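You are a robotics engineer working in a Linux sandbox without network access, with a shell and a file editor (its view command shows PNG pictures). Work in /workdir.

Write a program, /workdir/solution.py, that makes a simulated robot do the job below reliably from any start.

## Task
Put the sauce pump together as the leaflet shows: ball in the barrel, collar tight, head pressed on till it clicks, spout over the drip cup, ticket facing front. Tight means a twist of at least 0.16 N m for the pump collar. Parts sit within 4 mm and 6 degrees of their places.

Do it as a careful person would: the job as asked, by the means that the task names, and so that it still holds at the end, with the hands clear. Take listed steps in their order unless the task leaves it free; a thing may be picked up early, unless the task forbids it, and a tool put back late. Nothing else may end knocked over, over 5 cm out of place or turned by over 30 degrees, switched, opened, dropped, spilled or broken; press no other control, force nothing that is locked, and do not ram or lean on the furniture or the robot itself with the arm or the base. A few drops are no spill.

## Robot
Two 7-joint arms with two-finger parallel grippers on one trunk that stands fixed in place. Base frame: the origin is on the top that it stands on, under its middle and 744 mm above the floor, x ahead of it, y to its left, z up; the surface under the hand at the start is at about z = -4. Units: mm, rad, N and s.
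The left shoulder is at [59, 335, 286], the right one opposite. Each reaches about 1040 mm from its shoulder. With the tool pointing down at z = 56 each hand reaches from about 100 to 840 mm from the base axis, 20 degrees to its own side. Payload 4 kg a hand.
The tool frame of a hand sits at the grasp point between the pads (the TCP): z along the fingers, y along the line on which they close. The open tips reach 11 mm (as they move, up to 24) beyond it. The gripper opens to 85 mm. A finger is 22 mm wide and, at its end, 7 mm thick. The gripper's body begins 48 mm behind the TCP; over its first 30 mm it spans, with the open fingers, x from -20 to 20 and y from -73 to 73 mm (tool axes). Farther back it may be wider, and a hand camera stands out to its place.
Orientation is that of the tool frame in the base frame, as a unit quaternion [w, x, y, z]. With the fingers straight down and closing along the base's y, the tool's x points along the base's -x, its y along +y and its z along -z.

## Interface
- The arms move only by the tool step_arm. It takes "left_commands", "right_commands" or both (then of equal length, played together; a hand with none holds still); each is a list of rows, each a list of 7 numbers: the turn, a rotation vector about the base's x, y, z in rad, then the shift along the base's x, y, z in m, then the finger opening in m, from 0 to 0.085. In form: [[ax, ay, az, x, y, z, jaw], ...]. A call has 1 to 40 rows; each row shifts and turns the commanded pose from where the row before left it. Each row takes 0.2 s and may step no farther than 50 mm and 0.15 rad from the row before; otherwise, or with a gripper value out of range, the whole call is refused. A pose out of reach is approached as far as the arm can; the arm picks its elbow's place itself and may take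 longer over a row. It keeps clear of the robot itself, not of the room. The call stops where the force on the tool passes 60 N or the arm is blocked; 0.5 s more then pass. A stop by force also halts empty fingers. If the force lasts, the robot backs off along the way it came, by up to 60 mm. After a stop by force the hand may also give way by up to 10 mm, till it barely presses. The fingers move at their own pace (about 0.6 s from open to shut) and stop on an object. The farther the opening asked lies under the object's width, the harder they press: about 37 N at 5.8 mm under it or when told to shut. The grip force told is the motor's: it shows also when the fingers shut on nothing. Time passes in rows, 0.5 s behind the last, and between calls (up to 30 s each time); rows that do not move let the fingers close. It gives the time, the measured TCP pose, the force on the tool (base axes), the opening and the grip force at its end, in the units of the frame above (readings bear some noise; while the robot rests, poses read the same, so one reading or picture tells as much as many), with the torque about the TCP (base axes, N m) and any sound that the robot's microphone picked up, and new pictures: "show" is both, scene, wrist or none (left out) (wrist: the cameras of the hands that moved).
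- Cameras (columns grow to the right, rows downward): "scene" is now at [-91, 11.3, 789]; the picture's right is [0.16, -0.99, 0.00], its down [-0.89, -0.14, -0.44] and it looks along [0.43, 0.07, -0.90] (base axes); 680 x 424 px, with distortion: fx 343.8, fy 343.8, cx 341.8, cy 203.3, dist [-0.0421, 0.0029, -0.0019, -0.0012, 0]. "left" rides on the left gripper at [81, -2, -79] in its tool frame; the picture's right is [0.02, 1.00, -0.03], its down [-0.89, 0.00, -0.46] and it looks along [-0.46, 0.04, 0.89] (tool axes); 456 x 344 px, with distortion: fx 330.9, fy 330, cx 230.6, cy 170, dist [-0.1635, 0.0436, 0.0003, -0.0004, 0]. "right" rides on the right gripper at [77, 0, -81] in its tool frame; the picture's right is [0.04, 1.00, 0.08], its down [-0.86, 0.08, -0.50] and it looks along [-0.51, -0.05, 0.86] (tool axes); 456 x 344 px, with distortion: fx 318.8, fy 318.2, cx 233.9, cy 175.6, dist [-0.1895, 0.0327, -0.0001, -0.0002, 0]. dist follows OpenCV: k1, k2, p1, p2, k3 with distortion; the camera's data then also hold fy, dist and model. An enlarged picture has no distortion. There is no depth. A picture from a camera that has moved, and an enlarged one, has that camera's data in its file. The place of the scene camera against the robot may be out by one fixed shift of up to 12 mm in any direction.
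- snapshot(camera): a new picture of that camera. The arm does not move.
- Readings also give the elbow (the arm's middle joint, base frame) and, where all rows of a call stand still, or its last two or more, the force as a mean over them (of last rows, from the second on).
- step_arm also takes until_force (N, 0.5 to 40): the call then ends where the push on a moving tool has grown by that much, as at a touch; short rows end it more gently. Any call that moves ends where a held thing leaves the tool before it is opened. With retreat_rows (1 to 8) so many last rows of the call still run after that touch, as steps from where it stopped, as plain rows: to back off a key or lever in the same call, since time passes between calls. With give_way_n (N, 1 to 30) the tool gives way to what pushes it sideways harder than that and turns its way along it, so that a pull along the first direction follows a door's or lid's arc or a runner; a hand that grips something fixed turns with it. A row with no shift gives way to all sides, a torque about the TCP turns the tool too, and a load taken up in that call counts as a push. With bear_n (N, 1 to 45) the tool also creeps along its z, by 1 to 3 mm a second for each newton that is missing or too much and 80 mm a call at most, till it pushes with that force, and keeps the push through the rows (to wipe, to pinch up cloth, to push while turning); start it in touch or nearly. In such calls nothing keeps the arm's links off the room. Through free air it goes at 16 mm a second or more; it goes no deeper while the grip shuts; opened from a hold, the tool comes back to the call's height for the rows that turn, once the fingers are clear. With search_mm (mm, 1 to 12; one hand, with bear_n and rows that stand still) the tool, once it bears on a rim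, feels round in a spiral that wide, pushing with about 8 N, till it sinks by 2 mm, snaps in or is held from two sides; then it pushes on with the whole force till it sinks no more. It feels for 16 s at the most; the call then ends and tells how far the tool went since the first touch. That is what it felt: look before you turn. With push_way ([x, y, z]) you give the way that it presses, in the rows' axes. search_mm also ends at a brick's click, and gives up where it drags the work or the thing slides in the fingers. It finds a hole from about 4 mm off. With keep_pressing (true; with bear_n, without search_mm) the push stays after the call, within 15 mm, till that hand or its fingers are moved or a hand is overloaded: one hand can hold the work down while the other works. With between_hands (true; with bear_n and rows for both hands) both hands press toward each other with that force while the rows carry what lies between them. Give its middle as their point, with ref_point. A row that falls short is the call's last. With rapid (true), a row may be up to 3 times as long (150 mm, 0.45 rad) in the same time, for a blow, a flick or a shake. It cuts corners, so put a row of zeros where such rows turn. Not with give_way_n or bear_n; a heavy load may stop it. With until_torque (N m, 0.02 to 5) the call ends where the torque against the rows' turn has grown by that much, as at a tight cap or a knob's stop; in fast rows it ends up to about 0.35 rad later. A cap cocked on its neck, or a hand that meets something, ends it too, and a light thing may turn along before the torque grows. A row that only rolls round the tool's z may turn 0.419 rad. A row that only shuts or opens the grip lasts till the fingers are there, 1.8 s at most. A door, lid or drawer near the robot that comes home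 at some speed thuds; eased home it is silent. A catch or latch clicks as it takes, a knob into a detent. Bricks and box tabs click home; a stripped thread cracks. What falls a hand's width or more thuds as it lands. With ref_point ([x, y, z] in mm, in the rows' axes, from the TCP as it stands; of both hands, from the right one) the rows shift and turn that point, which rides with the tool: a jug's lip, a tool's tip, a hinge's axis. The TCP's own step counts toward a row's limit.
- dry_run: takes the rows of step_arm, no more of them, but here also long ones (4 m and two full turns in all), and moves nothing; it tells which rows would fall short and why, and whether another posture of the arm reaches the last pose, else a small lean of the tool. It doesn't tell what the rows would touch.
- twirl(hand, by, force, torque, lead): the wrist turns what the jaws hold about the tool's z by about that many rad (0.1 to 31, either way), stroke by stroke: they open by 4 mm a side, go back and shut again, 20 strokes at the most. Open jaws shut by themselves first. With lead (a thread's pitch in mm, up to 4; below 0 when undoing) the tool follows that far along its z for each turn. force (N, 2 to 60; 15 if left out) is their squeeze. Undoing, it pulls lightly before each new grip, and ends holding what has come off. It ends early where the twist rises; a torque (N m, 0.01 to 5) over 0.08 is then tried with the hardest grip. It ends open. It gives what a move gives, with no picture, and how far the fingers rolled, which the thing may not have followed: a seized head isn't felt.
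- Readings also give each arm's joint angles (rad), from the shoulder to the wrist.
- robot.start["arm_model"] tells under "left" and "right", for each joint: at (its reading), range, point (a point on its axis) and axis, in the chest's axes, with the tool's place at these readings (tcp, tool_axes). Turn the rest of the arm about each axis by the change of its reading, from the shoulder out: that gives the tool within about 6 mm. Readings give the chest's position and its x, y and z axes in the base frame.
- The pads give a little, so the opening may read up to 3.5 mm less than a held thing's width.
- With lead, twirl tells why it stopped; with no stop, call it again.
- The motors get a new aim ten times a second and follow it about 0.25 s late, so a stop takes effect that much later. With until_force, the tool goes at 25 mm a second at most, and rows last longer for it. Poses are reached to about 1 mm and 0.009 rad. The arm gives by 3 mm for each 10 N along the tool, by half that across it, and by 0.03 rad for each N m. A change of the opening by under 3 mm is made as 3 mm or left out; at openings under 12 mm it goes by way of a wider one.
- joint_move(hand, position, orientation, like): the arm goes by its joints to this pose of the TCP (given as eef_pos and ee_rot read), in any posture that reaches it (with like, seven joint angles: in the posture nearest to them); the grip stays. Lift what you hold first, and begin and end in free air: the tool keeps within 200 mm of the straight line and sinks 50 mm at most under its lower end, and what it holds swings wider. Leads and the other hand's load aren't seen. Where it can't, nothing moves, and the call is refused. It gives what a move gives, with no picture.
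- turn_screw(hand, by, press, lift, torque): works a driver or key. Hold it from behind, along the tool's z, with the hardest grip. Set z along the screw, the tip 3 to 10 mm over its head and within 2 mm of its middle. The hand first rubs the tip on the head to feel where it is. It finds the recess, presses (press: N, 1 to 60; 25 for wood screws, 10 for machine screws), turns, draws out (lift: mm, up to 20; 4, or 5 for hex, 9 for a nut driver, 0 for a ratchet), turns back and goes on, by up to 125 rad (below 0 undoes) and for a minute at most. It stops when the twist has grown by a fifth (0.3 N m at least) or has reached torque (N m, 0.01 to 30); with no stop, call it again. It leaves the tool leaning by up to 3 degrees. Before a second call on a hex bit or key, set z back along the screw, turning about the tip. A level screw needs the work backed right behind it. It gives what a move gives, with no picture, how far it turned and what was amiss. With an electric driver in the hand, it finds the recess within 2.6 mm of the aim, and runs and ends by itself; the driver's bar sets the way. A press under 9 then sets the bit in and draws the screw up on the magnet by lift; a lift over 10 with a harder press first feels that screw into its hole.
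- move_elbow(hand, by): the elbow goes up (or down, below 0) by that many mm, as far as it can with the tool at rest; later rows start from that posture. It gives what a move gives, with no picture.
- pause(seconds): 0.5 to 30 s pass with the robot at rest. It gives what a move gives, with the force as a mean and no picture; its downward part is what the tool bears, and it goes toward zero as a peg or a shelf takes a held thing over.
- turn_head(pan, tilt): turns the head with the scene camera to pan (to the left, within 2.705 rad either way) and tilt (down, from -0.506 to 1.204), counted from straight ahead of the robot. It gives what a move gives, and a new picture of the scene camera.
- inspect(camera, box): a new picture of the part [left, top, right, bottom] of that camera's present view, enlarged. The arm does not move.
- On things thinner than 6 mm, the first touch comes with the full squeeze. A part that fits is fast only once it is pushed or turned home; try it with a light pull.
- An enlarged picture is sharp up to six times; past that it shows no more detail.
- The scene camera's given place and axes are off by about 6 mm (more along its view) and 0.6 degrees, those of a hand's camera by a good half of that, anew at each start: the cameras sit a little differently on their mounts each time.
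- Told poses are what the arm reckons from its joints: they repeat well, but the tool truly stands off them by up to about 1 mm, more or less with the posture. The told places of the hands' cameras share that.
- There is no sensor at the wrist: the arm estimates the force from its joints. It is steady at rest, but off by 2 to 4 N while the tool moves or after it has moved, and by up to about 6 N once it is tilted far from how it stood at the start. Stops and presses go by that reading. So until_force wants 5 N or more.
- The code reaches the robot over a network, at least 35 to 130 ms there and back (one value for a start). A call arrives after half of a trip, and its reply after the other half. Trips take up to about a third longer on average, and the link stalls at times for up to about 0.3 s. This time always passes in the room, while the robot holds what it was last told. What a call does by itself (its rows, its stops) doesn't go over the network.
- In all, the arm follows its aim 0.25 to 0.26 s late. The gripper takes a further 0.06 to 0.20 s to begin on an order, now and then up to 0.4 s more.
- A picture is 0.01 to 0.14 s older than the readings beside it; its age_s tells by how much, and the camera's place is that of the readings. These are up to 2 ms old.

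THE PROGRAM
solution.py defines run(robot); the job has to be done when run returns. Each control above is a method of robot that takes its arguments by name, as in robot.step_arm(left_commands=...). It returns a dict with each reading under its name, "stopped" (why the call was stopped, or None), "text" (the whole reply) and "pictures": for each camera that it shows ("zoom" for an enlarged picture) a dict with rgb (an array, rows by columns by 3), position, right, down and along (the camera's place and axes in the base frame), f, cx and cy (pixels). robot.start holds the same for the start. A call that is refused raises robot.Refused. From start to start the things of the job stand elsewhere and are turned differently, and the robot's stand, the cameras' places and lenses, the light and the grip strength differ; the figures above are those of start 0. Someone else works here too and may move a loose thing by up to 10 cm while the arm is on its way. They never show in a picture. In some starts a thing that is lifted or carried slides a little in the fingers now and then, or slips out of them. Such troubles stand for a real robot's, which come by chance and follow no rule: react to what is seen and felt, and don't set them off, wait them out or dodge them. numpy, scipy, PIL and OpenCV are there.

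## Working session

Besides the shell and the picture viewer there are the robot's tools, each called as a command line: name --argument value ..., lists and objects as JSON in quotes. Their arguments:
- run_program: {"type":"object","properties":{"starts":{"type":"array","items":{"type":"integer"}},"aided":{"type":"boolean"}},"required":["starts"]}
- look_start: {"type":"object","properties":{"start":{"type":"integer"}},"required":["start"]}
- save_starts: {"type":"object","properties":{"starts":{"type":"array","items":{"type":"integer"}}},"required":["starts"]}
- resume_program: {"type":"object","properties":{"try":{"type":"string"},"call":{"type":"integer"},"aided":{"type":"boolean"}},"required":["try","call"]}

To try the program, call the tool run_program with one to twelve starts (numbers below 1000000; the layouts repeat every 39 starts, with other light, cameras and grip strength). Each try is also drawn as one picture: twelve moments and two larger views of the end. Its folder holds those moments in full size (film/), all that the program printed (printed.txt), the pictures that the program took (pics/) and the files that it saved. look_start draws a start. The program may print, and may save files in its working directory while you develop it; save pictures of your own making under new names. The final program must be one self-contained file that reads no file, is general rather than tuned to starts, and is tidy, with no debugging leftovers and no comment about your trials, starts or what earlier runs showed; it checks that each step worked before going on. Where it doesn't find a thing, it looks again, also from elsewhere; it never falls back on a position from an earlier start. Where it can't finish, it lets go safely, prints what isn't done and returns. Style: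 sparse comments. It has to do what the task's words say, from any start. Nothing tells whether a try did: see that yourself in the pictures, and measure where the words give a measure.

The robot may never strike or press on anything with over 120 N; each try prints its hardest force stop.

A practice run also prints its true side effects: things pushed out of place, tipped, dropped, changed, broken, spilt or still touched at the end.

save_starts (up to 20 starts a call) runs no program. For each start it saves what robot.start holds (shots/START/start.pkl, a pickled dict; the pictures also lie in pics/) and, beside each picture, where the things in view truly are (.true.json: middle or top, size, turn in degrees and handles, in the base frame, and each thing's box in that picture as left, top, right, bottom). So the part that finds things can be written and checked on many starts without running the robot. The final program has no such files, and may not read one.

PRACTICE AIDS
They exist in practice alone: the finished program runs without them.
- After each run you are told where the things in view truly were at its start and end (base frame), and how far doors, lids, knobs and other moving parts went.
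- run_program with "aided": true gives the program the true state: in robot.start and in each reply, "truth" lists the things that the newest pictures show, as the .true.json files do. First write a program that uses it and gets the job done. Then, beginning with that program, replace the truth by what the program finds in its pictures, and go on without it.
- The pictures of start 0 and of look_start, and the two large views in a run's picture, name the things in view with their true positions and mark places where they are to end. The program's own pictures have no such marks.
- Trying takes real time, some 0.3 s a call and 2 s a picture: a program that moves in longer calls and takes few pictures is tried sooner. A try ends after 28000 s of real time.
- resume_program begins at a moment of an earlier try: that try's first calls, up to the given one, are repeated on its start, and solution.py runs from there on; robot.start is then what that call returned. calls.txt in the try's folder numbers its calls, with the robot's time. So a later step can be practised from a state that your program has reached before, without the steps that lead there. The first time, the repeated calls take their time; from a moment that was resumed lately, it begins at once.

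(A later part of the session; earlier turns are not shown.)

run_program --starts '[273,274,275,276,277,278]'

```text
start 273: the program ran to its end; ended at 581 s after 511 calls; force stops 0; side effects: none; picture: runs/087_start273/film.png
truly, at the start (base frame, mm): square sauce pot middle [421.0, 352.0, 45.0], turned -25.0 degrees; sauce pot lid middle [225.0, 323.0, 10.0], turned -176.0 degrees; pump barrel middle [436.0, -41.0, 64.0], turned -121.0 degrees; valve ball middle [370.0, -92.0, 8.0], turned 73.0 degrees; pump spring middle [150.0, 214.0, 13.0], turned -60.0 degrees; pump plunger middle [396.0, -234.0, 29.0], turned -157.0 degrees; drip cup middle [205.0, -68.0, 8.0], turned -104.0 degrees; oyster sauce ticket middle [314.0, 524.0, 23.0], turned 71.0 degrees; pump collar middle [106.0, 84.0, 11.0], turned -159.0 degrees; pump head middle [284.0, -221.0, 9.0], turned -71.0 degrees; draining board middle [376.0, -82.0, 17.0], turned -90.0 degrees; leaflet middle [600.0, 99.0, 132.0], turned -100.0 degrees; tasting cups carton middle [714.0, 575.0, 92.0], turned -100.0 degrees; ticket rest middle [314.0, 524.0, 3.0], turned -109.0 degrees; tasting cups carton middle [571.0, -336.0, 92.0], turned -62.0 degrees
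truly, at the end (base frame, mm): square sauce pot middle [369.0, 166.0, 51.0], turned -98.0 degrees; sauce pot lid middle [370.0, 167.0, 109.0], turned 173.0 degrees; pump plunger middle [369.0, 166.0, 152.0], turned -133.0 degrees; drip cup middle [278.0, 176.0, 14.0], turned 54.0 degrees; oyster sauce ticket middle [312.0, 73.0, 25.0], turned -96.0 degrees; pump collar middle [370.0, 167.0, 127.0], turned 173.0 degrees; pump head middle [329.0, 170.0, 189.0], turned -95.0 degrees; ticket rest middle [314.0, 524.0, 3.0], turned -109.0 degrees

start 274: the program ran to its end; ended at 573 s after 487 calls; force stops 0; side effects: none; picture: runs/087_start274/film.png
truly, at the start (base frame, mm): square sauce pot middle [314.0, 216.0, 46.0], turned 136.0 degrees; sauce pot lid middle [114.0, 125.0, 8.0], turned 12.0 degrees; pump barrel middle [425.0, -206.0, 66.0], turned -109.0 degrees; valve ball middle [353.0, -202.0, 6.0], turned -14.0 degrees; pump spring middle [180.0, -37.0, 11.0], turned 175.0 degrees; pump plunger middle [474.0, -156.0, 28.0], turned 34.0 degrees; drip cup middle [168.0, -321.0, 7.0], turned -82.0 degrees; oyster sauce ticket middle [304.0, 388.0, 22.0], turned 96.0 degrees; pump collar middle [132.0, -93.0, 10.0], turned 0.0 degrees; pump head middle [356.0, -362.0, 7.0], turned -65.0 degrees; leaflet middle [524.0, 98.0, 125.0], turned -88.0 degrees; tasting cups carton middle [624.0, -438.0, 96.0], turned -95.0 degrees; draining board middle [375.0, -206.0, 16.0], turned -86.0 degrees; tasting cups carton middle [574.0, 461.0, 96.0], turned -91.0 degrees; ticket rest middle [304.0, 388.0, 2.0], turned -84.0 degrees
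truly, at the end (base frame, mm): square sauce pot middle [345.0, 36.0, 52.0], turned -179.0 degrees; sauce pot lid middle [345.0, 36.0, 113.0], turned 1.0 degrees; pump barrel middle [345.0, 36.0, 77.0], turned -110.0 degrees; pump plunger middle [345.0, 36.0, 159.0], turned 34.0 degrees; drip cup middle [248.0, 31.0, 13.0], turned 71.0 degrees; oyster sauce ticket middle [301.0, -70.0, 24.0], turned -87.0 degrees; pump collar middle [345.0, 36.0, 132.0], turned -24.0 degrees; pump head middle [302.0, 33.0, 198.0], turned -87.0 degrees; ticket rest middle [304.0, 388.0, 2.0], turned -84.0 degrees; child shirts carton middle [467.0, 853.0, 100.0], turned -89.0 degrees; tasting cups carton middle [574.0, 461.0, 96.0], turned -91.0 degrees

start 275: the program ran to its end; ended at 439 s after 390 calls; force stops 0; side effects: none; picture: runs/087_start275/film.png
truly, at the start (base frame, mm): square sauce pot middle [347.0, 99.0, 40.0], turned -106.0 degrees; sauce pot lid middle [131.0, 195.0, 5.0], turned 149.0 degrees; pump barrel middle [427.0, -222.0, 59.0], turned -99.0 degrees; pump spring middle [115.0, -72.0, 8.0], turned 66.0 degrees; pump plunger middle [411.0, -380.0, 24.0], turned -164.0 degrees; drip cup middle [176.0, -322.0, 4.0], turned 105.0 degrees; oyster sauce ticket middle [368.0, 256.0, 18.0], turned 142.0 degrees; pump collar middle [91.0, -220.0, 6.0], turned -105.0 degrees; pump head middle [269.0, -406.0, 4.0], turned -83.0 degrees; tasting cups carton middle [549.0, -517.0, 98.0], turned -76.0 degrees; leaflet middle [575.0, -99.0, 124.0], turned -95.0 degrees; draining board middle [355.0, -243.0, 13.0], turned -124.0 degrees; ticket rest middle [368.0, 256.0, -1.0], turned -38.0 degrees
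truly, at the end (base frame, mm): square sauce pot middle [313.0, -20.0, 46.0], turned -91.0 degrees; sauce pot lid middle [313.0, -21.0, 103.0], turned 179.0 degrees; pump barrel middle [321.0, 159.0, 6.0], turned 22.0 degrees; pump spring middle [115.0, -72.0, 8.0], turned 66.0 degrees; pump plunger middle [411.0, -380.0, 24.0], turned -164.0 degrees; drip cup middle [176.0, -322.0, 4.0], turned 105.0 degrees; oyster sauce ticket middle [368.0, 256.0, 18.0], turned 142.0 degrees; pump collar middle [91.0, -220.0, 6.0], turned -105.0 degrees; pump head middle [269.0, -406.0, 4.0], turned -83.0 degrees; ticket rest middle [368.0, 256.0, -1.0], turned -38.0 degrees; tasting cups carton middle [565.0, 413.0, 98.0], turned -85.0 degrees; child shirts carton middle [494.0, 789.0, 98.0], turned -93.0 degrees
Trouble with the barrel: it slipped out of the fingers.
Trouble with the barrel: the fingers did not get hold of the barrel.
Trouble with the barrel: there is no clear way for the right hand.
Trouble with the barrel: there is no clear way for the right hand.
Trouble with the barrel: there is no clear way for the right hand.
Trouble with the barrel: there is no clear way for the right hand.
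Stopped: the barrel could not be put in its place. Not done: barrel, ball, spring, plunger, collar, head, cup, ticket.

start 276: the program ran to its end; ended at 554 s after 496 calls; force stops 0; side effects: none; picture: runs/087_start276/film.png
truly, at the start (base frame, mm): square sauce pot middle [406.0, 344.0, 49.0], turned 117.0 degrees; sauce pot lid middle [218.0, 387.0, 14.0], turned -13.0 degrees; pump barrel middle [325.0, -117.0, 68.0], turned -163.0 degrees; valve ball middle [227.0, -144.0, 14.0], turned -57.0 degrees; pump spring middle [93.0, 121.0, 16.0], turned -62.0 degrees; pump plunger middle [239.0, -13.0, 32.0], turned 165.0 degrees; drip cup middle [145.0, -30.0, 12.0], turned 118.0 degrees; oyster sauce ticket middle [335.0, 524.0, 27.0], turned 113.0 degrees; pump collar middle [92.0, -126.0, 15.0], turned -119.0 degrees; pump head middle [82.0, -233.0, 13.0], turned -77.0 degrees; leaflet middle [502.0, 40.0, 123.0], turned -91.0 degrees; tasting cups carton middle [569.0, 585.0, 107.0], turned -128.0 degrees; tasting cups carton middle [538.0, -338.0, 107.0], turned -102.0 degrees; draining board middle [278.0, -121.0, 21.0], turned -100.0 degrees; ticket rest middle [335.0, 524.0, 7.0], turned -67.0 degrees
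truly, at the end (base frame, mm): square sauce pot middle [291.0, 168.0, 55.0], turned 85.0 degrees; sauce pot lid middle [291.0, 168.0, 112.0], turned -5.0 degrees; pump plunger middle [291.0, 167.0, 156.0], turned 159.0 degrees; drip cup middle [145.0, -30.0, 12.0], turned 118.0 degrees; oyster sauce ticket middle [335.0, 524.0, 27.0], turned 113.0 degrees; pump collar middle [291.0, 168.0, 130.0], turned 46.0 degrees; pump head middle [126.0, -115.0, 10.0], turned 108.0 degrees; draining board middle [278.0, -121.0, 21.0], turned -100.0 degrees
Trouble with the head: it slipped out of the fingers.
Trouble with the head: the left hand fell short.
Trouble with the head: the left hand fell short.
Trouble with the head: the left hand fell short.
Trouble with the head: the left hand fell short.
Stopped: the head could not be put in its place. Not done: head, cup, ticket.

start 277: the program ran to its end; ended at 745 s after 583 calls; force stops 0; side effects: none; picture: runs/087_start277/film.png
truly, at the start (base frame, mm): square sauce pot middle [377.0, 3.0, 45.0], turned 30.0 degrees; sauce pot lid middle [99.0, -113.0, 10.0], turned -93.0 degrees; pump barrel middle [405.0, -392.0, 64.0], turned -157.0 degrees; valve ball middle [344.0, -379.0, 8.0], turned 178.0 degrees; pump spring middle [490.0, -194.0, 13.0], turned 150.0 degrees; pump plunger middle [291.0, -535.0, 29.0], turned -174.0 degrees; drip cup middle [236.0, -466.0, 9.0], turned -99.0 degrees; oyster sauce ticket middle [384.0, 211.0, 23.0], turned 80.0 degrees; pump collar middle [204.0, -321.0, 11.0], turned -103.0 degrees; pump head middle [422.0, -572.0, 9.0], turned -24.0 degrees; draining board middle [389.0, -387.0, 18.0], turned -92.0 degrees; leaflet middle [627.0, -127.0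, 139.0], turned -88.0 degrees; tasting cups carton middle [693.0, -583.0, 92.0], turned -94.0 degrees
truly, at the end (base frame, mm): square sauce pot middle [381.0, -150.0, 50.0], turned 4.0 degrees; sauce pot lid middle [381.0, -150.0, 107.0], turned -86.0 degrees; pump barrel middle [382.0, -150.0, 74.0], turned -79.0 degrees; valve ball middle [382.0, -150.0, 76.0], turned 167.0 degrees; pump spring middle [490.0, -194.0, 13.0], turned 150.0 degrees; pump plunger middle [291.0, -535.0, 29.0], turned -174.0 degrees; drip cup middle [236.0, -466.0, 9.0], turned -99.0 degrees; oyster sauce ticket middle [384.0, 211.0, 23.0], turned 80.0 degrees; pump collar middle [204.0, -321.0, 11.0], turned -103.0 degrees; pump head middle [422.0, -572.0, 9.0], turned -24.0 degrees; child shirts carton middle [485.0, 673.0, 94.0], turned -87.0 degrees; folded red t-shirt middle [40.0, 794.0, 48.0], turned -86.0 degrees; folded red t-shirt middle [36.0, 795.0, 27.0], turned -85.0 degrees; folded red t-shirt middle [35.0, 790.0, 7.0], turned -87.0 degrees; draining board middle [389.0, -387.0, 18.0], turned -92.0 degrees
Trouble with the spring: the spring is nowhere to be seen.
Trouble with the spring: the spring is nowhere to be seen.
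Stopped: the spring could not be put in its place. Not done: spring, plunger, collar, head, cup, ticket.

start 278: the program ran to its end; ended at 671 s after 559 calls; force stops 0; side effects: none; picture: runs/087_start278/film.png
truly, at the start (base frame, mm): square sauce pot middle [415.0, 289.0, 47.0], turned -160.0 degrees; sauce pot lid middle [104.0, 170.0, 12.0], turned -126.0 degrees; pump barrel middle [460.0, -193.0, 67.0], turned 145.0 degrees; valve ball middle [380.0, -206.0, 10.0], turned 132.0 degrees; pump spring middle [485.0, -88.0, 15.0], turned -113.0 degrees; pump plunger middle [307.0, -70.0, 36.0], turned 146.0 degrees; drip cup middle [220.0, -20.0, 10.0], turned -86.0 degrees; oyster sauce ticket middle [357.0, 409.0, 25.0], turned 111.0 degrees; pump collar middle [104.0, -197.0, 13.0], turned -83.0 degrees; pump head middle [243.0, -384.0, 11.0], turned 62.0 degrees; tasting cups carton middle [672.0, -385.0, 92.0], turned -89.0 degrees; draining board middle [399.0, -202.0, 19.0], turned -90.0 degrees; leaflet middle [627.0, 24.0, 124.0], turned -93.0 degrees
truly, at the end (base frame, mm): square sauce pot middle [374.0, 54.0, 53.0], turned 178.0 degrees; sauce pot lid middle [374.0, 54.0, 112.0], turned -93.0 degrees; pump barrel middle [373.0, 54.0, 77.0], turned 144.0 degrees; valve ball middle [373.0, 54.0, 79.0], turned -87.0 degrees; pump spring middle [372.0, 53.0, 105.0], turned -115.0 degrees; pump plunger middle [373.0, 54.0, 155.0], turned 146.0 degrees; drip cup middle [281.0, 54.0, 16.0], turned 14.0 degrees; oyster sauce ticket middle [326.0, -45.0, 27.0], turned -90.0 degrees; pump collar middle [374.0, 54.0, 130.0], turned -115.0 degrees; pump head middle [333.0, 55.0, 192.0], turned -92.0 degrees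; ticket rest middle [356.0, 409.0, 5.0], turned -66.0 degrees
```

```bash
cd /workdir && cat ev.sh f.sh sm.sh; ./ev.sh 087 275 | tail -60
```

```text
#!/bin/bash
for d in /workdir/runs/$1_start${2:-*}; do echo -n "${d##*start}: "; grep -E "DROP|FAIL|PRINT|left the tool" $d/o.txt | grep -v "on purpose" | sed -E 's/^\[([0-9]+)[^]]*\] /\1 /; s/DROP (\w+) \[.* ([0-9]+)\.[0-9]? *\]/DROP \1 z\2/; s/PRINT Trouble with the \w+: //; s/(FAIL \w+).*/\1/; s/ step_arm.*left the tool.*/SLIP/; s/the //g; s/there (was|is) //' | uniq -c -f1 | sed -E 's/^ *1 //; s/^ *([2-9]) /\1x /' | tr '\n' '|'; echo; done
#!/bin/bash
# f.sh RUN START from to [width]
awk -v a=$3 -v b=$4 '{n=substr($1,2)+0} n>=a&&n<=b' /workdir/runs/$1_start$2/o.txt | sed -E 's/^\[([0-9]+)[^]]*\]/\1/; s/ +/ /g; s/\[ /\[/g; s/heard: None//; s/step_arm //; s/until_force/uf/; s/PRINT Trouble with the /!/; s/stop: stopped in row [0-9]+ .[a-z]+ hand.: the force on the tool changed by as m?u?c?h?/TOUCH/' | cut -c1-${5:-150}
#!/bin/bash
# one-line summaries of a run: last miss of each part, troubles
for d in /workdir/runs/$1_start*; do echo -n "${d##*start}: "; awk '/ miss /{m[$5]=$6"/"$7"/"$8; n[$5]++} /heard: snap/{s++} /rose to the torque/{t++} /left the tool/&&!/PRINT/{d++} /PRINT/{p++} END{split("pot lid barrel plunger collar head cup ticket",P," "); for(i=1;i<=8;i++) printf "%s%d %s ", substr(P[i],1,3), n[P[i]], m[P[i]]; printf "snap%d tight%d drops%d prints%d\n",s,t,d,p}' $d/o.txt; done
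275: 249  SLIP|249 it slipped out of fingers.|302 fingers did not get hold of barrel.|4x 364 no clear way for right hand.|390 PRINT Stopped: barrel could not be put in its place. Not done: barrel, ball, spring, plunger, collar, head, cup, ticket.|
```

```bash
cd /workdir && cat src/55_motion.py src/70_plan.py
```

```text
# ---------------------------------------------------------------- travel

class Mover:
    """Takes the hands from place to place without touching anything."""

    ROOM, ALOFT = 22.0, 460.0
    WAYS = [EZ] + [unit(level(k * PI / 4) + slope * EZ) for slope in (1, 0) for k in range(8)]

    def __init__(self, rig, world):
        self.rig, self.world = rig, world
        self.busy, self.failures, self.bad_holds = None, [], []

    def gauge(self, arm, jaw):
        """A function that tells how much room a hand and its load have at a pose."""
        points = np.vstack([body.cloud for body in self.rig.bodies(arm) + self.world.without() + [arm.sweep]])
        riders = [hand_model("hand", jaw)] + ([arm.load] if arm.load else [])

        def room(T):
            bodies = [rider.moved(T @ rider.at) for rider in riders]
            return min(min(body.clearance(points, self.ROOM), body.foot - self.world.table) for body in bodies)

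        return room

    def climb(self, arm, T, jaw, top):
        """Poses from T up to a height that edge away from whatever is near."""
        room = self.gauge(arm, jaw)
        path, here = [T], room(T)
        least = min(here - 1.5, 12)
        while T[2, 3] < top and len(path) < 50:
            stride, choices = np.clip(1.4 * here, 5, 30), []
            for way in self.WAYS:
                step = arm.within_reach(shifted(T, way * stride))
                choices.append((room(step), step))
                if choices[-1][0] >= (self.ROOM if here > 4 or way is not EZ else least):
                    break
            here, T = max(choices, key=lambda choice: choice[0] + 0.3 * choice[1][2, 3])
            if here < least:
                break
            path.append(T)
        return path

    def arc(self, arm, a, b):
        """Poses from a to b that swing round the shoulder and keep the wrist off its stop."""
        start, end, roll = arm.posture(a), arm.posture(b), arm.present_posture()[3]
        start[3] = roll + wrap(start[3] - roll)
        change = end - start
        turning = np.hypot(change[0] + change[3], norm(change[4:]))
        count = int(max(turning / 0.13, norm(b[:3, 3] - a[:3, 3]) / 38)) + 1
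        poses = [arm.pose_of(start + change * k / count) for k in range(1, count + 1)]
        for T, z in zip(poses, np.linspace(a[2, 3], b[2, 3], count + 1)[1:]):
            T[2, 3] = z
        return [arm.within_reach(T) for T in poses]

    def routes(self, arm, goal, jaw, heights):
        """Ways to the goal as (up, across, down), the low and roomy ones first."""
        legs = self.climb(arm, arm.aim, arm.opening, heights[-1]), self.climb(arm, goal, jaw, heights[-1])
        room, narrow = self.gauge(arm, max(arm.opening, jaw)), []
        for height in heights:
            if all(leg[-1][2, 3] >= height for leg in legs):
                up, down = (leg[:1 + sum(T[2, 3] < height for T in leg)] for leg in legs)
                across = self.arc(arm, up[-1], down[-1])
                width, route = min(map(room, up[-1:] + across)), (up[1:], across, down[-2::-1])
                if width >= self.ROOM:
                    yield route
                elif width >= 5:
                    narrow.append((width, route))
        yield from (route for _, route in sorted(narrow, key=first, reverse=True))

    def travel(self, arm, goal, jaw=None):
        """Takes a hand to a pose. A new opening is set on the way, where there is room for it."""
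        jaw = arm.jaw if jaw is None or arm.load else jaw
        if is_near(arm.aim, goal, 3, 0.03) and jaw == arm.jaw:
            return
        heights = max(arm.aim[2, 3], goal[2, 3]) + np.array([0, 15, 40, 70, 110, 150, 200, 260, 330])
        for up, across, down in itertools.islice(self.routes(arm, goal, jaw, heights), 4):
            route = up + across + down
            if arm.can_follow(route):
                if jaw != arm.jaw:
                    arm.move(up)
                    arm.set_jaw(jaw)
                    route = across + down
                return arm.move(route)
        for up, across, down in self.routes(arm, goal, jaw, [self.ALOFT]):
            arm.move(up)
            arm.set_jaw(jaw)
            for k in 0, len(across) // 3, 2 * len(across) // 3, len(across) - 1:
                if arm.jump(across[k]) and arm.can_follow(across[k:] + down):
                    return arm.move(across[k:] + down)
        raise Trouble(f"there is no clear way for the {arm.side} hand")

    def park(self, arm):
        """Puts a hand aside, from where its camera watches the stand."""
        place = np.array([230.0, 600 * arm.sign, 350])
        out = heading(place - (self.world["stand"].origin if "stand" in self.world.bodies else (350, 0, 0)))
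        self.travel(arm, pose(place, turn(level(out + PI / 2) * 0.5) @ turn(EZ * out) @ DOWN), 85.0)

    def park_all(self, besides=None):
        for arm in sorted(self.rig.arms, key=lambda arm: -abs(arm.aim[1, 3])):
            if arm is not besides:
                self.park(arm)

    def unwind(self, arm):
        """Turns an arm with a wound-up shoulder or a flipped wrist back to its plain posture, high over the table."""
        joints, roll = np.abs(arm.reading("joint angles")), arm.posture(arm.aim)[3]
        if arm.is_flipped or joints[0] > 2.8 or joints[2] > 1.5 and not arm.load:
            with suppress(Trouble):
                self.travel(arm, arm.pose_of([0, 450, 250, roll, 0, -0.9] if arm.is_flipped else [0, 400, 440, roll, 0, 0]))
                arm.jump(arm.aim)

    def bring(self, arm, goal, jaw=None):
        """Travels with the other hand out of the way. A goal that can't be reached is avoided from then on."""
        self.park_all(besides=arm)
        self.busy = arm
        self.unwind(arm)
        try:
            self.travel(arm, goal, jaw)
        except Trouble:
            self.failures.append((arm, goal))
            raise

    def effort(self, arm, T):
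        """How awkward a pose is for an arm."""
        roll, stretch = abs(arm.posture(T)[3]), norm(arm.wrist(T))
        if roll > 2.7 or T[2, 2] > -0.5 or not (arm.reaches(T) and arm.reaches(shifted(T, 50 * EZ))):
            return np.inf
        cost = 6 * ramp(roll, 1.5, 2.7) ** 2 + 3 * ramp(stretch, 640, 720) ** 2 + 3 * ramp(stretch, 330, 256) ** 2
        cost += 6 * ramp(T[2, 2], -0.7, -0.5)
        cost += sum(10 * ramp(np.abs(T - F)[:3, :3].max(), 0.9, 0) for other, F in self.failures
                    if other is arm and norm((T - F)[:2, 3]) < 50)
        return cost + 0.1 * roll + 0.2 * np.abs(T - arm.aim)[:3, :3].max() + 0.001 * norm((T - arm.aim)[:3, 3])

    def crowding(self, T, jaw, ignored):
        """How near a hand comes to other things at a pose or a little above, and how much they block its camera."""
        hand, bodies = hand_model("hand", jaw).moved(T), self.world.without(*ignored)
        points = np.vstack([body.cloud for body in bodies] + [body.cloud - 25 * EZ for body in bodies if body.name == "head"])
        room = hand.clearance(points[points[:, 2] > hand.foot - 0.3], 16)
        fixed = np.vstack([body.cloud + back * T[:3, 2] for body in self.rig.fixtures for back in (0, 110)])
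        room = min(room, hand.clearance(fixed) - 10)
        if room < 1.5 or hand.foot < self.world.table + 0.4:
            return np.inf
        tips = hand.point(circle(8) * 10 + EZ * fingertip(jaw))
        hidden = ~in_sight(tips, hand.point((80, 0, -80)) + 30 * EZ, bodies, 15)
        return 14 * ramp(room, 16, 1.5) ** 2 + 3 * hidden.mean()

    def best_pose(self, options, jaw, ignored=(), limit=np.inf):
        """The cheapest of some (arm, tool pose) pairs, as (cost, arm, pose)."""
        best = limit, None, None
        for effort, arm, T in sorted(((self.effort(*option), *option) for option in options), key=first):
            if effort >= best[0]:
                break
            cost = effort + self.crowding(T, jaw, ignored)
            if cost < best[0]:
                best = cost, arm, T
        return best

    def visit(self, options, jaw, ignored=(), lift=0.0):
        """Brings a hand over the best of some (arm, tool pose) pairs, and returns that pair."""
        for _ in range(4):
            _, arm, T = self.best_pose(options, jaw, ignored)
            if arm is None:
                break
            try:
                self.bring(arm, shifted(T, lift * EZ), jaw)
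                return arm, T
            except Trouble:
                if arm.load and not arm.is_gripping:
                    raise
                options = [option for option in options if option[1] is not T]
        raise Trouble("neither hand can get there")


# ---------------------------------------------------------------- choosing a hand and a grip

# Where a part is held: the point between the pads, the closing direction, the width there,
# how far along the part the fingertips go, a cost for holds that are meant for tight places, and the range of the hand's lean.
PAD, LEAN = 11.0, 0.96
Hold = namedtuple("Hold", "point across width floor cost lean", defaults=[0.0, (0, LEAN)])
HOLDS = {
    "pot": [Hold((0, 48.4, 92), EY, 3, 80), Hold((0, -48.4, 92), EY, 3, 80, 1)],
    "lid": [Hold((0, 0, 20), level(k * PI / 8), 39.9, 11, 0.1 * k) for k in range(4)] + [Hold((0, 44.5, 1.5), EY, 3, 5)],
    "barrel": [Hold((0, 0, 124), EY, 30, 118), Hold((0, 0, 85), EY, 30, 60, 10)],
    "ball": [Hold((0, 0, 6.65), EY, 13.3, 3)],
    "spring": [Hold((0, 0, 30), EY, 20.8, 22), Hold((0, 0, 20), EY, 20.8, 9, 10)],
    "plunger": [Hold((0, 0, 46), EY, 11.5, 32), Hold((0, 0, 53), EY, 11.5, 46, 4), Hold((0, 0, 28), EY, 11.5, 15, 10),
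                Hold((0, 0, 63), EY, 8.5, 57.5, 10)],
    "collar": [Hold((0, 0, 24), EY, 50.4, 17), Hold((0, 0, 29), EY, 50.4, 27.1, 6), Hold((0, 0, 12), EY, 50.4, 3, 6)],
    "head": [Hold((0, 0, 17), EY, 32.5, 8), Hold((-94.3, 0, 5), EX, 8.4, 7.5), Hold((-35, 0, 16.4), EY, 8.4, 12, 20),
             Hold((-30, 0, 16.5), EZ, 8.4, -20, 60)],
    "cup": [Hold((0, 0, 22), EY, 51.5, 11), Hold((0, 0, 8), EY, 46, 14)],
    "ticket": [Hold((0, 0, 37), EX, 3.6, 28, 0, (0.21, LEAN)), Hold((0, 0, 22), EY, 52.2, 14, 10, (0, 0.21))],
}
SLENDER = "barrel", "ball", "spring", "plunger", "ticket"
TILTS = [sign * tilt for tilt in (0, 0.21, 0.42, 0.63, 0.8, LEAN) for sign in (1, -1)][1:]

Grip = namedtuple("Grip", "cost tool width jaw hold")
Plan = namedtuple("Plan", "cost arm grip pick")


def is_upright(body):
    return body.axis[2] > 0.9


def symmetry_of(name):
    return 1 if name == "ticket" else LOOKS[name].symmetry


def spins(at, symmetry):
    count = symmetry or 24
    return [at @ upright(0, 2 * PI * k / count) for k in range(count)]


def nearest_spin(at, like, symmetry):
    """A pose turned about its own axis, within a symmetry, to come nearest to another."""
    R = at[:3, :3].T @ like[:3, :3]
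    angle = np.arctan2(R[1, 0] - R[0, 1], R[0, 0] + R[1, 1])
    return at @ upright(0, angle - wrap(angle, 2 * PI / symmetry) if symmetry else angle)


def pad_spots(limits, width):
    """Good points between the pads to hold a part at, each with a cost.

    No pad's corner passes the limits, which are (way in the tool's axes, distance from the point).
    """
    x, depth = np.mgrid[-10:10.1:0.5, 0.5:14.1:0.25]
    fits = np.all([PAD * abs(way[0]) - x * way[0] + depth * way[2] < limit + 0.01 for way, limit in limits], 0)
    x, depth = x[:, 0], np.where(fits, depth, 0.01).max(1)
    risk = 1 / depth + 1 / (PAD - np.abs(x))
    best = risk.argmin()
    return [(np.array([x[k], 0, fingertip(width) - depth[k]]), 2 * risk[k] + abs(x[k] - x[best]))
            for k in best + np.array([0, -8, 8, -15, 15]) if 0 <= k < len(x) and risk[k] < min(risk[best] + 0.25, 2.5)]


def grips_on(body):
    """The ways to hold a body as it lies, with the tool's pose in the body's frame, plainest first."""
    down, grips = -EZ if is_upright(body) else -body.at[2, :3], []
    for hold, side, tilt in itertools.product(HOLDS[body.name], (1, -1), TILTS):
        point, width, y = np.multiply(hold.point, body.scale), hold.width * body.scale, side * hold.across
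        height = body.point(hold.point)[2] - body.foot
        to_floor = hold.floor * body.scale - point[2]
        limits = [(EZ * np.sign(to_floor), abs(to_floor)), (down, height - min(0.2 * height, 2))]
        if hold.lean[0] <= abs(tilt) <= hold.lean[1] and abs(down @ y) < 0.45 and (to_floor < 0 or down[2] > -0.5):
            y = unit(y - down * (down @ y)) if abs(down @ y) < 0.16 else y
            z = turn(y * tilt) @ unit(down - y * (down @ y))
            R = np.column_stack([np.cross(y, z), y, z])
            for (spot, risk), gap in itertools.product(pad_spots([(way @ R, limit) for way, limit in limits], width), (7, 3)):
                cost = hold.cost + risk + 10 * tilt ** 2 + 2 * abs(tilt) + 0.5 * (7 - gap)
                grips.append(Grip(cost, pose(point - R @ spot, R), width, max(width + 2 * gap, 12.5), hold))
    return sorted(grips, key=lambda grip: grip.cost)


def before_grip(body, plan):
    """The tool's pose just clear of a body: straight above, or on its own axis where a finger has to get into the pot."""
    height = body.top + 20 - hand_model("hand", plan.grip.jaw).moved(plan.pick).foot
    return shifted(plan.pick, height * (plan.pick[:3, 2] / plan.pick[2, 2] if body.name == "pot" else EZ))


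def righted(load):
    """The turn of a held body when the hand leans as far as it can toward setting it upright."""
    R = DOWN @ load.at[:3, :3]
    lean = swing(R[:, 2], EZ)
    return turn(unit(lean) * min(norm(lean), LEAN)) @ R


def plan_transfer(mover, body, seat):
    """The best way to take a body to a seat or, with no seat, to take it so that it can be set down better."""
    best = Plan(np.inf, None, None, None)
    symmetry = symmetry_of(body.name) if abs(body.axis[2]) > 0.9 else 1
    stances = spins(nearest_spin(body.at, mover.world["stand"].at, symmetry), symmetry)
    for grip, arm in itertools.product(grips_on(body), mover.rig.arms):
        cost = grip.cost + 6 * sum(hold is grip.hold for hold in mover.bad_holds)
        if not seat and body.name not in SLENDER:
            cost += 60 * max(norm(swing(-EZ, grip.tool[:3, 2])) - LEAN - 0.3, 0)
        if cost >= best.cost or hand_model("hand", grip.jaw).moved(body.at @ grip.tool).clearance(body.cloud, 2) < 0.5:
            continue
        picking, _, pick = mover.best_pose([(arm, at @ grip.tool) for at in stances], grip.jaw, [body.name], best.cost - cost)
        placing, place = 0.0, pick
        if seat and pick is not None:
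            options = seat.options(arm, grip.tool, grip.width)
            placing, _, place = mover.best_pose(options, grip.jaw, [body.name], best.cost - cost - picking)
        if place is not None:
            best = Plan(cost + picking + placing, arm, grip, pick)
    return best if best.arm else None
```

```bash
cd /workdir && cat src/80_task.py
```

```text
# ---------------------------------------------------------------- the job

# The leaflet's steps: the part, the thing that takes it and its place there; the heights over that place
# at which it is lined up and from which on it is caught there; and the push in N that it is set in with.
Step = namedtuple("Step", "part parent place hover catch push")
STEPS = [
    Step("pot", "stand", (0, 0, 5.3), 90, 0, 6),
    Step("lid", "pot", (0, 0, 95.2), 25, 0, 6),
    Step("barrel", "lid", (0, 0, -85.5), 128, 0, 6),
    Step("ball", "lid", (0, 0, -25.5), 84, 0, 6),
    Step("spring", "lid", (0, 0, -10.5), 66, 0, 6),
    Step("plunger", "lid", (0, 0, 25.5), 31, 13, 18),
    Step("collar", "lid", (0, 0, 17.2), 86, 14, 6),
    Step("head", "lid", (0, 0, 82.7), 21, 5, 18),
    Step("cup", "stand", (-95, 0, 5.3), 15, 0, 6),
    Step("ticket", "stand", (-48.6, -100, 7), 24, 0, 6),
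]
PARTS = [step.part for step in STEPS]
HIDDEN = "ball", "spring"
TOUCH = 6.0

Home = namedtuple("Home", "at tool")  # the poses of a part and of the tool when it was picked up


class Seat:
    """The pose that a part is to take, and the height that the fingers have to stay above."""

    def __init__(self, step, at, symmetry, rim):
        self.step, self.at, self.symmetry, self.rim = step, at, symmetry, rim

    def tool_pose(self, at, tool, jaw):
        T = at @ tool
        return shifted(T, EZ * max(0, self.rim + 1.5 - hand_model("hand", jaw).moved(T).foot))

    def options(self, arm, tool, jaw):
        if self.step.push > TOUCH and norm(tool[:2, 3]) > 30:
            return []
        poses = [at @ tool for at in spins(self.at, self.symmetry)]
        rise = (self.tool_pose(self.at, tool, jaw) - poses[0])[:3, 3]
        return [(arm, shifted(T, rise)) for T in poses]

    def miss(self, body):
        """How far a body's top is off sideways and upward, and by what angle it is turned."""
        error = inverse(nearest_spin(self.at, body.at, self.symmetry)) @ body.at
        top = EZ * body.height
        offset = apply(error, top) - top
        return norm(offset[:2]), offset[2], norm(rotvec_of(error[:3, :3]))


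class Job:
    def __init__(self, robot):
        self.rig, self.world = Rig(robot), World()
        self.mover = Mover(self.rig, self.world)
        self.sight = Sight(self.rig, self.world, self.mover)
        self.done, self.homes, self.fastened, self.corrections = [], {}, set(), 0

    def seat(self, step):
        parent, place = self.world[step.parent], np.multiply(step.place, self.world.scale)
        origin, yaw = apply(parent.at, (*place[:2], parent.height)) + EZ * (place[2] - parent.height), parent.yaw
        if step.part == "head":
            yaw = heading(origin - self.seated("cup").origin)
        rim = parent.top if step.part in (*HIDDEN, "plunger") else self.world.table
        return Seat(step, upright(origin, yaw), symmetry_of(step.part), rim)

    def loose_seat(self, name, at):
        return Seat(Step(name, None, None, 50, 0, TOUCH), at, 1, self.world.table)

    def seated(self, name):
        return Body(name, SHAPES[name], self.seat(STEPS[PARTS.index(name)]).at, self.world.scale)

    def approach(self, name, seat):
        """Brings a hand near a part, if possible in a grip that suits its seat. Returns the plan, by the latest look."""
        for _ in range(5):
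            body = self.world[name]
            plan = seat and plan_transfer(self.mover, body, seat) or plan_transfer(self.mover, body, None)
            if plan:
                self.mover.bring(plan.arm, before_grip(body, plan), plan.grip.jaw)
            seen = self.sight.refresh(name)
            change = nearest_spin(seen.at, body.at, symmetry_of(name)) @ inverse(body.at)
            if plan and is_near(change @ plan.pick, plan.pick, 5, 0.1):
                return plan._replace(pick=change @ plan.pick)
            if not plan and is_near(change @ body.at, body.at, 4, 0.5):
                self.make_room(seen)
        raise Trouble(f"there was no way to grip the {name}")

    def pick(self, name, seat):
        _, arm, grip, target = plan = self.approach(name, seat)
        body = self.world[name]
        start, tips = before_grip(body, plan), hand_model("hand", grip.jaw).moved(target).foot
        lift = EZ * (start - target)[2, 3]
        arm.move([start])
        if hand_model("hand", grip.width).moved(target).foot < body.foot + 1:
            error = EZ * np.clip(arm.lower(shifted(target, EZ * (body.foot - tips - 6)), TOUCH) - 6, -3, 3)
            target, body = shifted(target, error), body.moved(shifted(body.at, error))
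        blocked = arm.lower(target, TOUCH + 2) > 2
        if not blocked:
            arm.set_jaw(max(grip.width - 6, 0))
        if not arm.is_gripping or abs(arm.opening - grip.width) > 4:
            self.mover.failures.append((arm, target))
            if blocked or arm.is_gripping:
                self.mover.bad_holds.append(grip.hold)
            arm.set_jaw(grip.jaw)
            arm.move([start], stride=15)
            raise Trouble(f"the fingers did not get hold of the {name}")
        arm.load = body.moved(inverse(target) @ body.at)
        self.homes[name] = Home(self.world.bodies.pop(name).at, target)
        arm.move([shifted(target, lift)], stride=12)
        return arm

    def line_up(self, arm, seat, T):
        """Holds the part over its seat, measures both, and returns the seat and the tool's pose at it."""
        for attempt in range(5):
            at = nearest_spin(seat.at, T @ arm.load.at, seat.symmetry)
            hover = shifted(at, EZ * seat.step.hover * self.world.scale) @ inverse(arm.load.at)
            settled = attempt and is_near(hover, arm.aim, 2, 0.02 * attempt)
            if is_near(hover, shifted(arm.aim, EZ * (hover - arm.aim)[2, 3]), 10, 0.2):
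                arm.move([hover], stride=15)
            else:
                self.mover.bring(arm, hover)
            if not arm.is_gripping:
                raise Trouble(f"the {arm.load.name} slipped out")
            if settled:
                return seat, seat.tool_pose(at, inverse(arm.load.at), arm.opening)
            before = arm.load.at
            self.sight.measure_held(arm, seat.step.parent)
            if not is_near(arm.load.at, before, 40, 0.2):
                raise Trouble(f"the {arm.load.name} has turned in the fingers")
            seat = self.seat(seat.step) if seat.step.parent else seat
        raise Trouble(f"the {arm.load.name} does not line up")

    def insert(self, arm, seat, T):
        """Lowers the held part into a seat. Returns whether it has yet to fall the rest of the way."""
        step = seat.step
        for attempt in range(3):
            seat, T = self.line_up(arm, seat, T)
            falls = seat.miss(arm.load.moved(T @ arm.load.at))[1] > 1
            bottom = T if falls else shifted(T, -5 * EZ)
            arm.lower(bottom, TOUCH)
            if attempt and (arm.at - T)[2, 3] > step.catch + 2:
                arm.feel_for_seat(TOUCH + 4 * attempt)
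                bottom = shifted(arm.aim, EZ * (bottom - arm.aim)[2, 3])
                arm.lower(bottom, TOUCH)
            gap = (arm.at - T)[2, 3]
            if step.push > TOUCH:
                arm.push(bottom, step.push + 5 * attempt)
                with suppress(Trouble):
                    self.sight.measure_held(arm, step.parent)
                gap = 0 if self.rig.clicked else seat.miss(arm.held)[1]
            if gap <= step.catch + 2:
                return falls
            arm.rise(8)
        raise Trouble(f"the {step.part} does not go in")

    def deliver(self, arm, seat):
        """Puts the held part into a seat, or aside if this grip does not allow that."""
        for gap in 14, 6:
            jaw = max(arm.opening + gap, 12.5)
            T = self.mover.best_pose(seat.options(arm, inverse(arm.load.at), arm.opening), jaw)[2]
            if T is not None:
                falls = self.insert(arm, seat, T)
                body = self.let_go(arm, jaw)
                if falls:
                    self.world.put(body.moved(nearest_spin(seat.at, body.at, 0)))
                return
        if arm.load.name == "ticket" and abs(arm.load.at[2, 0]) > 0.96 and seat.step.parent:
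            self.deliver(self.hand_over(arm, seat), seat)
        else:
            self.set_down(arm, seat)

    def hand_over(self, giver, seat):
        """Passes the ticket, held flat by its edges, to the other hand, which takes it by its faces."""
        taker, = (arm for arm in self.rig.arms if arm is not giver)
        hold, jaw, top = HOLDS["ticket"][0], 18.0, unit(EZ - giver.sign * EY)
        tips = pose(EZ * (hold.floor + 2) * self.world.scale, turn(EX * hold.lean[0]) @ turn(EZ * PI / 2))
        grips = spins(tips @ pose(EZ * fingertip(hold.width), DOWN), 2)
        grips = [grip for grip in grips if self.mover.best_pose(seat.options(taker, grip, hold.width), jaw)[1]] or grips

        def grip_at(at):
            return self.mover.best_pose([(taker, at @ grip) for grip in grips], jaw)[2]

        for _ in range(2):
            face = top * (1, 1, -1) * np.sign(giver.load.at[2, 0])
            places = [pose(spot + z * EZ, np.c_[face, np.cross(top, face), top])
                      for spot in self.world.free_spots(20) for z in (200, 300)]
            self.mover.visit([(giver, at @ inverse(giver.load.at)) for at in places if grip_at(at) is not None], giver.opening)
            self.sight.measure_held(giver, None)
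            if giver.held.axis[2] > 0:
                break
        T = grip_at(giver.held.at)
        if T is None:
            raise Trouble("the other hand cannot take it over")
        self.mover.travel(taker, T @ on(0, 0, -45), jaw)
        if taker.lower(T, TOUCH + 2) < 2:
            taker.set_jaw(0)
        if not taker.is_gripping:
            taker.set_jaw(jaw)
            taker.draw_back(30)
            raise Trouble("the other hand did not get hold of it")
        taker.load, giver.load = giver.held.moved(inverse(taker.at) @ giver.held.at), None
        giver.set_jaw(giver.opening + 14)
        giver.draw_back(40)
        return taker

    def set_down(self, arm, seat=None):
        """Lowers the held part onto a free place, if possible one from where it can be taken to its seat."""
        load, jaw, options = arm.load, max(arm.opening + 12, 12.5), []
        body = load.moved(self.homes[load.name].tool @ load.at if load.name in SLENDER else pose(R=righted(load)))
        centred = shifted(body.at, -np.r_[body.middle[:2], body.foot])
        spots = self.world.free_spots(body.reach + 20)
        for at in [at @ centred for spot in spots for at in spins(pose(spot), 8)]:
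            T = at @ inverse(load.at)
            option = arm, shifted(T, EZ * max(self.world.table + 1.2 - hand_model("hand", jaw).moved(T).foot, 0))
            if self.mover.best_pose([option], jaw, limit=6)[1]:
                options.append(option)
                if seat and len(options) < 16 and plan_transfer(self.mover, load.moved(at), seat):
                    options = [option]
                    break
        _, T = self.mover.visit(options, jaw, lift=30)
        arm.lower(shifted(T, -2 * EZ), TOUCH)
        self.sight.refresh(self.let_go(arm, jaw).name)

    def let_go(self, arm, jaw):
        body, arm.load = arm.held, None
        self.world.put(body)
        arm.set_jaw(jaw)
        arm.draw_back(max(body.top + 20 - arm.hand.foot, 20))
        return body

    def put_back(self, arm):
        """Gets rid of a held part: where it stood before, on a free place, or straight down."""
        name = arm.load.name
        with suppress(Trouble):
            self.deliver(arm, self.loose_seat(name, self.homes[name].at))
        if arm.load:
            with suppress(Trouble):
                self.set_down(arm)
        if arm.load:
            arm.lower(shifted(arm.aim, EZ * (self.world.table - arm.held.foot)), TOUCH)
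            self.let_go(arm, arm.opening + 12)

    def from_above(self, at, symmetry, opening, jaw, ignored, lift):
        """Brings a hand straight over a pose. Returns it and the tool pose that puts its fingertips there."""
        poses = [spin @ pose(EZ * fingertip(opening), DOWN) for spin in spins(at, symmetry)]
        return self.mover.visit(list(itertools.product(self.rig.arms, poses)), jaw, ignored, lift)

    def straddle(self, body, at):
        """Sets the open fingers round a part of the pump that is to be turned about the axis of a pose."""
        hold = HOLDS[body.name][0]
        width, tips = hold.width * body.scale, shifted(at, EZ * hold.floor * body.scale)
        arm, T = self.from_above(tips, 2 * symmetry_of(body.name), width, width + 16, [body.name, "lid"], 35)
        if arm.lower(T, TOUCH + 2) > 2:
            arm.rise(35)
            raise Trouble(f"the fingers met something on their way to the {body.name}")
        return arm, width

    def tighten(self, collar):
        arm, _ = self.straddle(collar, pose(collar.origin))
        reply = self.rig.call("twirl", hand=arm.side, by=24, force=25, torque=0.4, lead=4)
        arm.aim, arm.samples, arm.jaw = arm.at, 1, min(arm.opening, 85.0)
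        if "rose to the torque" in reply["text"]:
            self.fastened.add("collar")
        arm.rise(40)
        self.check_lid()

    def press(self, body, seat):
        """Presses a part home from the top with shut fingertips."""
        arm, T = self.from_above(shifted(seat.at, EZ * (body.top - seat.at[2, 3])), 0, 0, 0, [body.name], 20)
        bottom = shifted(T, EZ * (seat.at[2, 3] + body.height - body.top - 5))
        arm.lower(bottom, TOUCH)
        arm.push(bottom, 44)
        arm.move([shifted(T, 25 * EZ)], stride=15)
        arm.set_jaw(60)
        if body.name == "head" and not (self.rig.clicked or "head" in self.fastened):
            raise Trouble("it did not click")

    def put_fingers_on(self, body, places, way, angle=0.0, jaw=0.0):
        """Sets the fingertips on a body, if a hand can shift and turn so far from one of the places. Returns that hand."""
        poses = [at @ pose(EZ * fingertip(jaw), DOWN) for at in places]
        options = [(arm, T) for arm, T in itertools.product(self.rig.arms, poses)
                   if all(self.mover.best_pose([(arm, shifted(yawed(T, share * angle), share * way))], jaw, [body.name])[1]
                          for share in (0, 1, 0.5, 0.25, 0.75))]
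        if not options:
            return None
        arm, T = self.mover.visit(options, jaw, [body.name], 15)
        arm.lower(shifted(T, EZ * (body.foot - body.top)), TOUCH)
        return arm

    def drag(self, body):
        """Tries to slide a part under the fingertips to where there is more room, or to roll it as far as they reach."""
        ways = self.world.ways_out(body, self.rig.fixtures)
        ways.sort(key=lambda way: not plan_transfer(self.mover, body.moved(shifted(body.at, way)), None))
        for way, leans in itertools.product(ways, ([0], both(0.4), both(0.7))):
            way = unit(way) * 28 if rolls(body) else way
            spot = body.middle - unit(way) * 0.3 * min(norm(way), body.top - body.foot)
            places = [at @ pose(R=turn(EY * lean)) @ on(-PAD * np.sign(lean), 0) for lean in leans
                      for at in spins(upright((*spot[:2], body.top), heading(way)), 2 if rolls(body) else 12)]
            if arm := self.put_fingers_on(body, places, way):
                arm.follow([shifted(arm.aim, way)], stride=3, bear_n=TOUCH, push_way=[0, 0, -1])
                self.world.put(body.moved(shifted(body.at, way / (2 if rolls(body) else 1))))
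                return arm
        return None

    def swivel(self, pot):
        """Tries to turn a pot that lies on its side under the open fingertips, so that a hand can get at its mouth."""
        top, choices = upright((*pot.middle[:2], pot.top), heading(pot.axis) + PI / 4), []
        for angle in np.radians([sign * degrees for degrees in range(30, 181, 30) for sign in (1, -1)]):
            after = pot.moved(yawed(top, angle) @ inverse(top) @ pot.at)
            if plan := plan_transfer(self.mover, after, None):
                choices.append((plan.cost + abs(angle), angle, after))
        for _, angle, after in sorted(choices, key=first):
            if arm := self.put_fingers_on(pot, spins(top, 4), 0 * EZ, angle, 85.0):
                arm.follow([yawed(arm.aim, angle)], bear_n=2 * TOUCH, push_way=[0, 0, -1])
                self.world.put(after)
                return arm
        return None

    def topple(self, pot):
        """Tries to tip a fallen pot toward standing, over a lower edge, with the fingertips on the edge above it."""
        for way in self.world.ways_over(pot, self.rig.fixtures):
            edge = upright((*(pot.middle + way * pot.height / 2)[:2], pot.top), heading(way))
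            arc = [pot.height * (np.sin(angle) * way + (np.cos(angle) - 1) * EZ) for angle in np.arange(1, 11) / 10]
            if arm := self.put_fingers_on(pot, spins(edge, 2), arc[-1] + 45 * way):
                arm.follow([shifted(arm.aim, shift) for shift in arc], stride=4, bear_n=TOUCH)
                arm.lower(shifted(arm.aim, 45 * way), 2 * TOUCH)
                return arm
        return None

    def make_room(self, body):
        """Shifts a part that cannot be gripped as it lies."""
        fallen_pot = body.name == "pot" and body.axis[2] < 0.3
        arm = fallen_pot and (self.topple(body) or self.swivel(body)) or self.drag(body)
        if not arm:
            raise Trouble(f"no hand can get at the {body.name}")
        arm.rise(body.top + 20 - arm.hand.foot)
        self.mover.park(arm)
        if not self.sight.update(self.world[body.name], Sight.CLEAR):
            self.sight.search(body.name)

    def straighten(self, head, seat):
        """Stands the fastened head upright, with its spout over the cup's place."""
        self.corrections += 1
        arm, width = self.straddle(head, head.at)
        arm.set_jaw(width - 3)
        arm.move([shifted(seat.at, EZ * (head.at - seat.at)[2, 3]) @ inverse(head.at) @ arm.aim], stride=3)
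        arm.set_jaw(width + 16)
        arm.rise(40)

    def reseat(self, lid):
        """Lifts the lid a little by the collar and sets it back into the pot."""
        change = nearest_spin(self.seated("lid").at, lid.at, 4) @ inverse(lid.at)
        collar = self.seated("collar").moved(pose(lid.point(STEPS[PARTS.index("collar")].place), lid.at[:3, :3]))
        plan = plan_transfer(self.mover, collar, None)
        if not plan:
            raise Trouble("no hand can set the lid back")
        _, arm, grip, T = plan
        self.mover.bring(arm, T @ on(0, 0, -30), grip.jaw)
        if arm.lower(T, TOUCH + 2) < 2:
            arm.set_jaw(grip.width - 6)
            arm.move([shifted(T, 8 * EZ), shifted(change @ T, 10 * EZ)], stride=5)
            if arm.lower(shifted(change @ T, -3 * EZ), TOUCH) > 5:
                arm.feel_for_seat(TOUCH + 4)
            arm.set_jaw(grip.jaw)
            for body in self.world.without():
                if body is lid or body.name == "head" and body.foot > collar.top:
                    self.world.put(body.moved(change @ body.at))
        arm.draw_back(25)

    def check_lid(self):
        """Makes sure that the work on the pump has not lifted the lid onto the pot's rim."""
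        for attempt in range(5):
            lid, score, _ = self.sight.measure(self.world["lid"], span=16, skew=PI / 4)
            if score > Sight.LIKELY:
                self.world.put(lid)
            if self.world["lid"].point(circle(8) * 46)[:, 2].max() < self.seated("lid").origin[2] + 3:
                return
            if attempt:
                self.reseat(self.world["lid"])
            self.mover.park_all()
        raise Trouble("the lid does not sit on the pot")

    def clear_way(self, step):
        """Puts aside the loose parts that lie where this one has to go."""
        ghost = self.seated(step.part)
        blockers = [body for body in self.world.without(step.part, *self.done) if step.parent == "stand"
                    and body.name in PARTS and ghost.clearance(body.cloud * (1, 1, 0) + EZ * ghost.foot) < 4]
        for body in sorted(blockers, key=lambda body: not plan_transfer(self.mover, body, None)):
            self.set_down(self.pick(body.name, None))

    def locate(self, step):
        """Where a part is. One that was put in its seat or lost on the way is looked for there first."""
        name, seat = step.part, self.seat(step)
        body, seated = self.world.bodies.get(name), self.seated(name)
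        if body and seat.miss(body)[0] > 15:
            return body
        if name in HIDDEN:
            if name in self.sight.contents(self.seated("barrel")):
                self.world.put(seated)
                return seated
        elif body:
            return self.sight.refresh(name)
        elif name in self.homes:
            for height in sorted({0, 0.7 * step.catch}):
                if self.sight.update(seated.moved(shifted(seated.at, height * EZ)), Sight.SURE):
                    return self.world[name]
        return self.sight.search(name)

    def advance(self, step):
        """Does the next thing that a step needs. Returns whether it is complete."""
        name = step.part
        for arm in self.rig.arms:
            if arm.load and arm.load.name == name:
                self.deliver(arm, self.seat(step))
            elif arm.load:
                self.set_down(arm)
        if name == "head":
            self.check_lid()
        body, seat = self.locate(step), self.seat(step)
        aside, above, angle = seat.miss(body)
        centred = aside < 18 and is_upright(body) if name == "head" else aside < 12 and body.axis[2] > 0.98
        caught = step.catch and centred and -12 < above < step.catch + 3
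        if caught and self.rig.clicked:
            self.fastened.add(name)
        if not caught and (aside > 3.5 or angle > 0.075 or abs(above) > 3.5):
            self.sight.check([part for part in PARTS if part != name and part not in self.done])
            self.clear_way(step)
            self.deliver(self.pick(name, seat), seat)
        elif name == "collar" and (above > 3 or name not in self.fastened):
            self.tighten(body)
        elif caught and (above > 5 if name in self.fastened else above > 3.5 or name == "head"):
            self.press(body, seat)
        elif name == "head" and angle > 0.045 + 0.015 * self.corrections:
            self.straighten(body, seat)
        else:
            self.world.put(body.moved(shifted(body.at, -above * EZ)))
            return True
        return False

    def install(self, step):
        troubles = []
        for _ in range(14):
            try:
                if self.advance(step):
                    return
            except Trouble as trouble:
                print(f"Trouble with the {step.part}: {trouble}.")
                troubles.append(str(trouble))
                self.check_grip(give_up=len(troubles) % 3 == 0)
                if troubles.count(troubles[-1]) == (2 if isinstance(trouble, Missing) else 4):
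                    break
        raise Trouble(f"the {step.part} could not be put in its place")

    def check_grip(self, give_up):
        for arm in self.rig.arms:
            if arm.load:
                arm.set_jaw(arm.jaw)
                if not arm.is_gripping:
                    arm.load = None
                elif give_up:
                    with suppress(Trouble):
                        self.put_back(arm)

    def prepare(self):
        self.rig.turn_head(0.0, 1.02)
        self.sight.calibrate(self.sight.survey())
        self.sight.find(["board", "pot", "lid", "barrel", "collar", "head", "cup", "ticket", "plunger", "spring", "ball"],
                        self.sight.survey())
        if "ticket" in self.world.bodies:
            ticket = self.world["ticket"]
            under = upright((*ticket.origin[:2], self.world.table), ticket.yaw)
            self.sight.update(Body("rest", SHAPES["rest"], under, self.world.scale))

    def assemble(self):
        for step in STEPS[len(self.done):]:
            self.install(step)
            self.done.append(step.part)
            if step.part in ("barrel", "plunger", "collar"):
                self.world.join(step.parent, step.part, pose(step.place))
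        for step in reversed(STEPS[PARTS.index("head"):]):
            self.mover.park_all()
            self.done.remove(step.part)
            self.install(step)
            self.done.append(step.part)

    def finish(self):
        """Sets down whatever a hand still holds and takes both hands away."""
        with suppress(Trouble, Unsafe):
            self.check_grip(give_up=True)
        for arm in self.rig.arms:
            with suppress(Trouble, Unsafe):
                self.mover.park(arm)


def run(robot):
    job = Job(robot)
    try:
        job.prepare()
        job.assemble()
    except Exception as reason:
        print(f"Stopped: {reason}. Not done: {', '.join(part for part in PARTS if part not in job.done)}.")
    job.finish()
```

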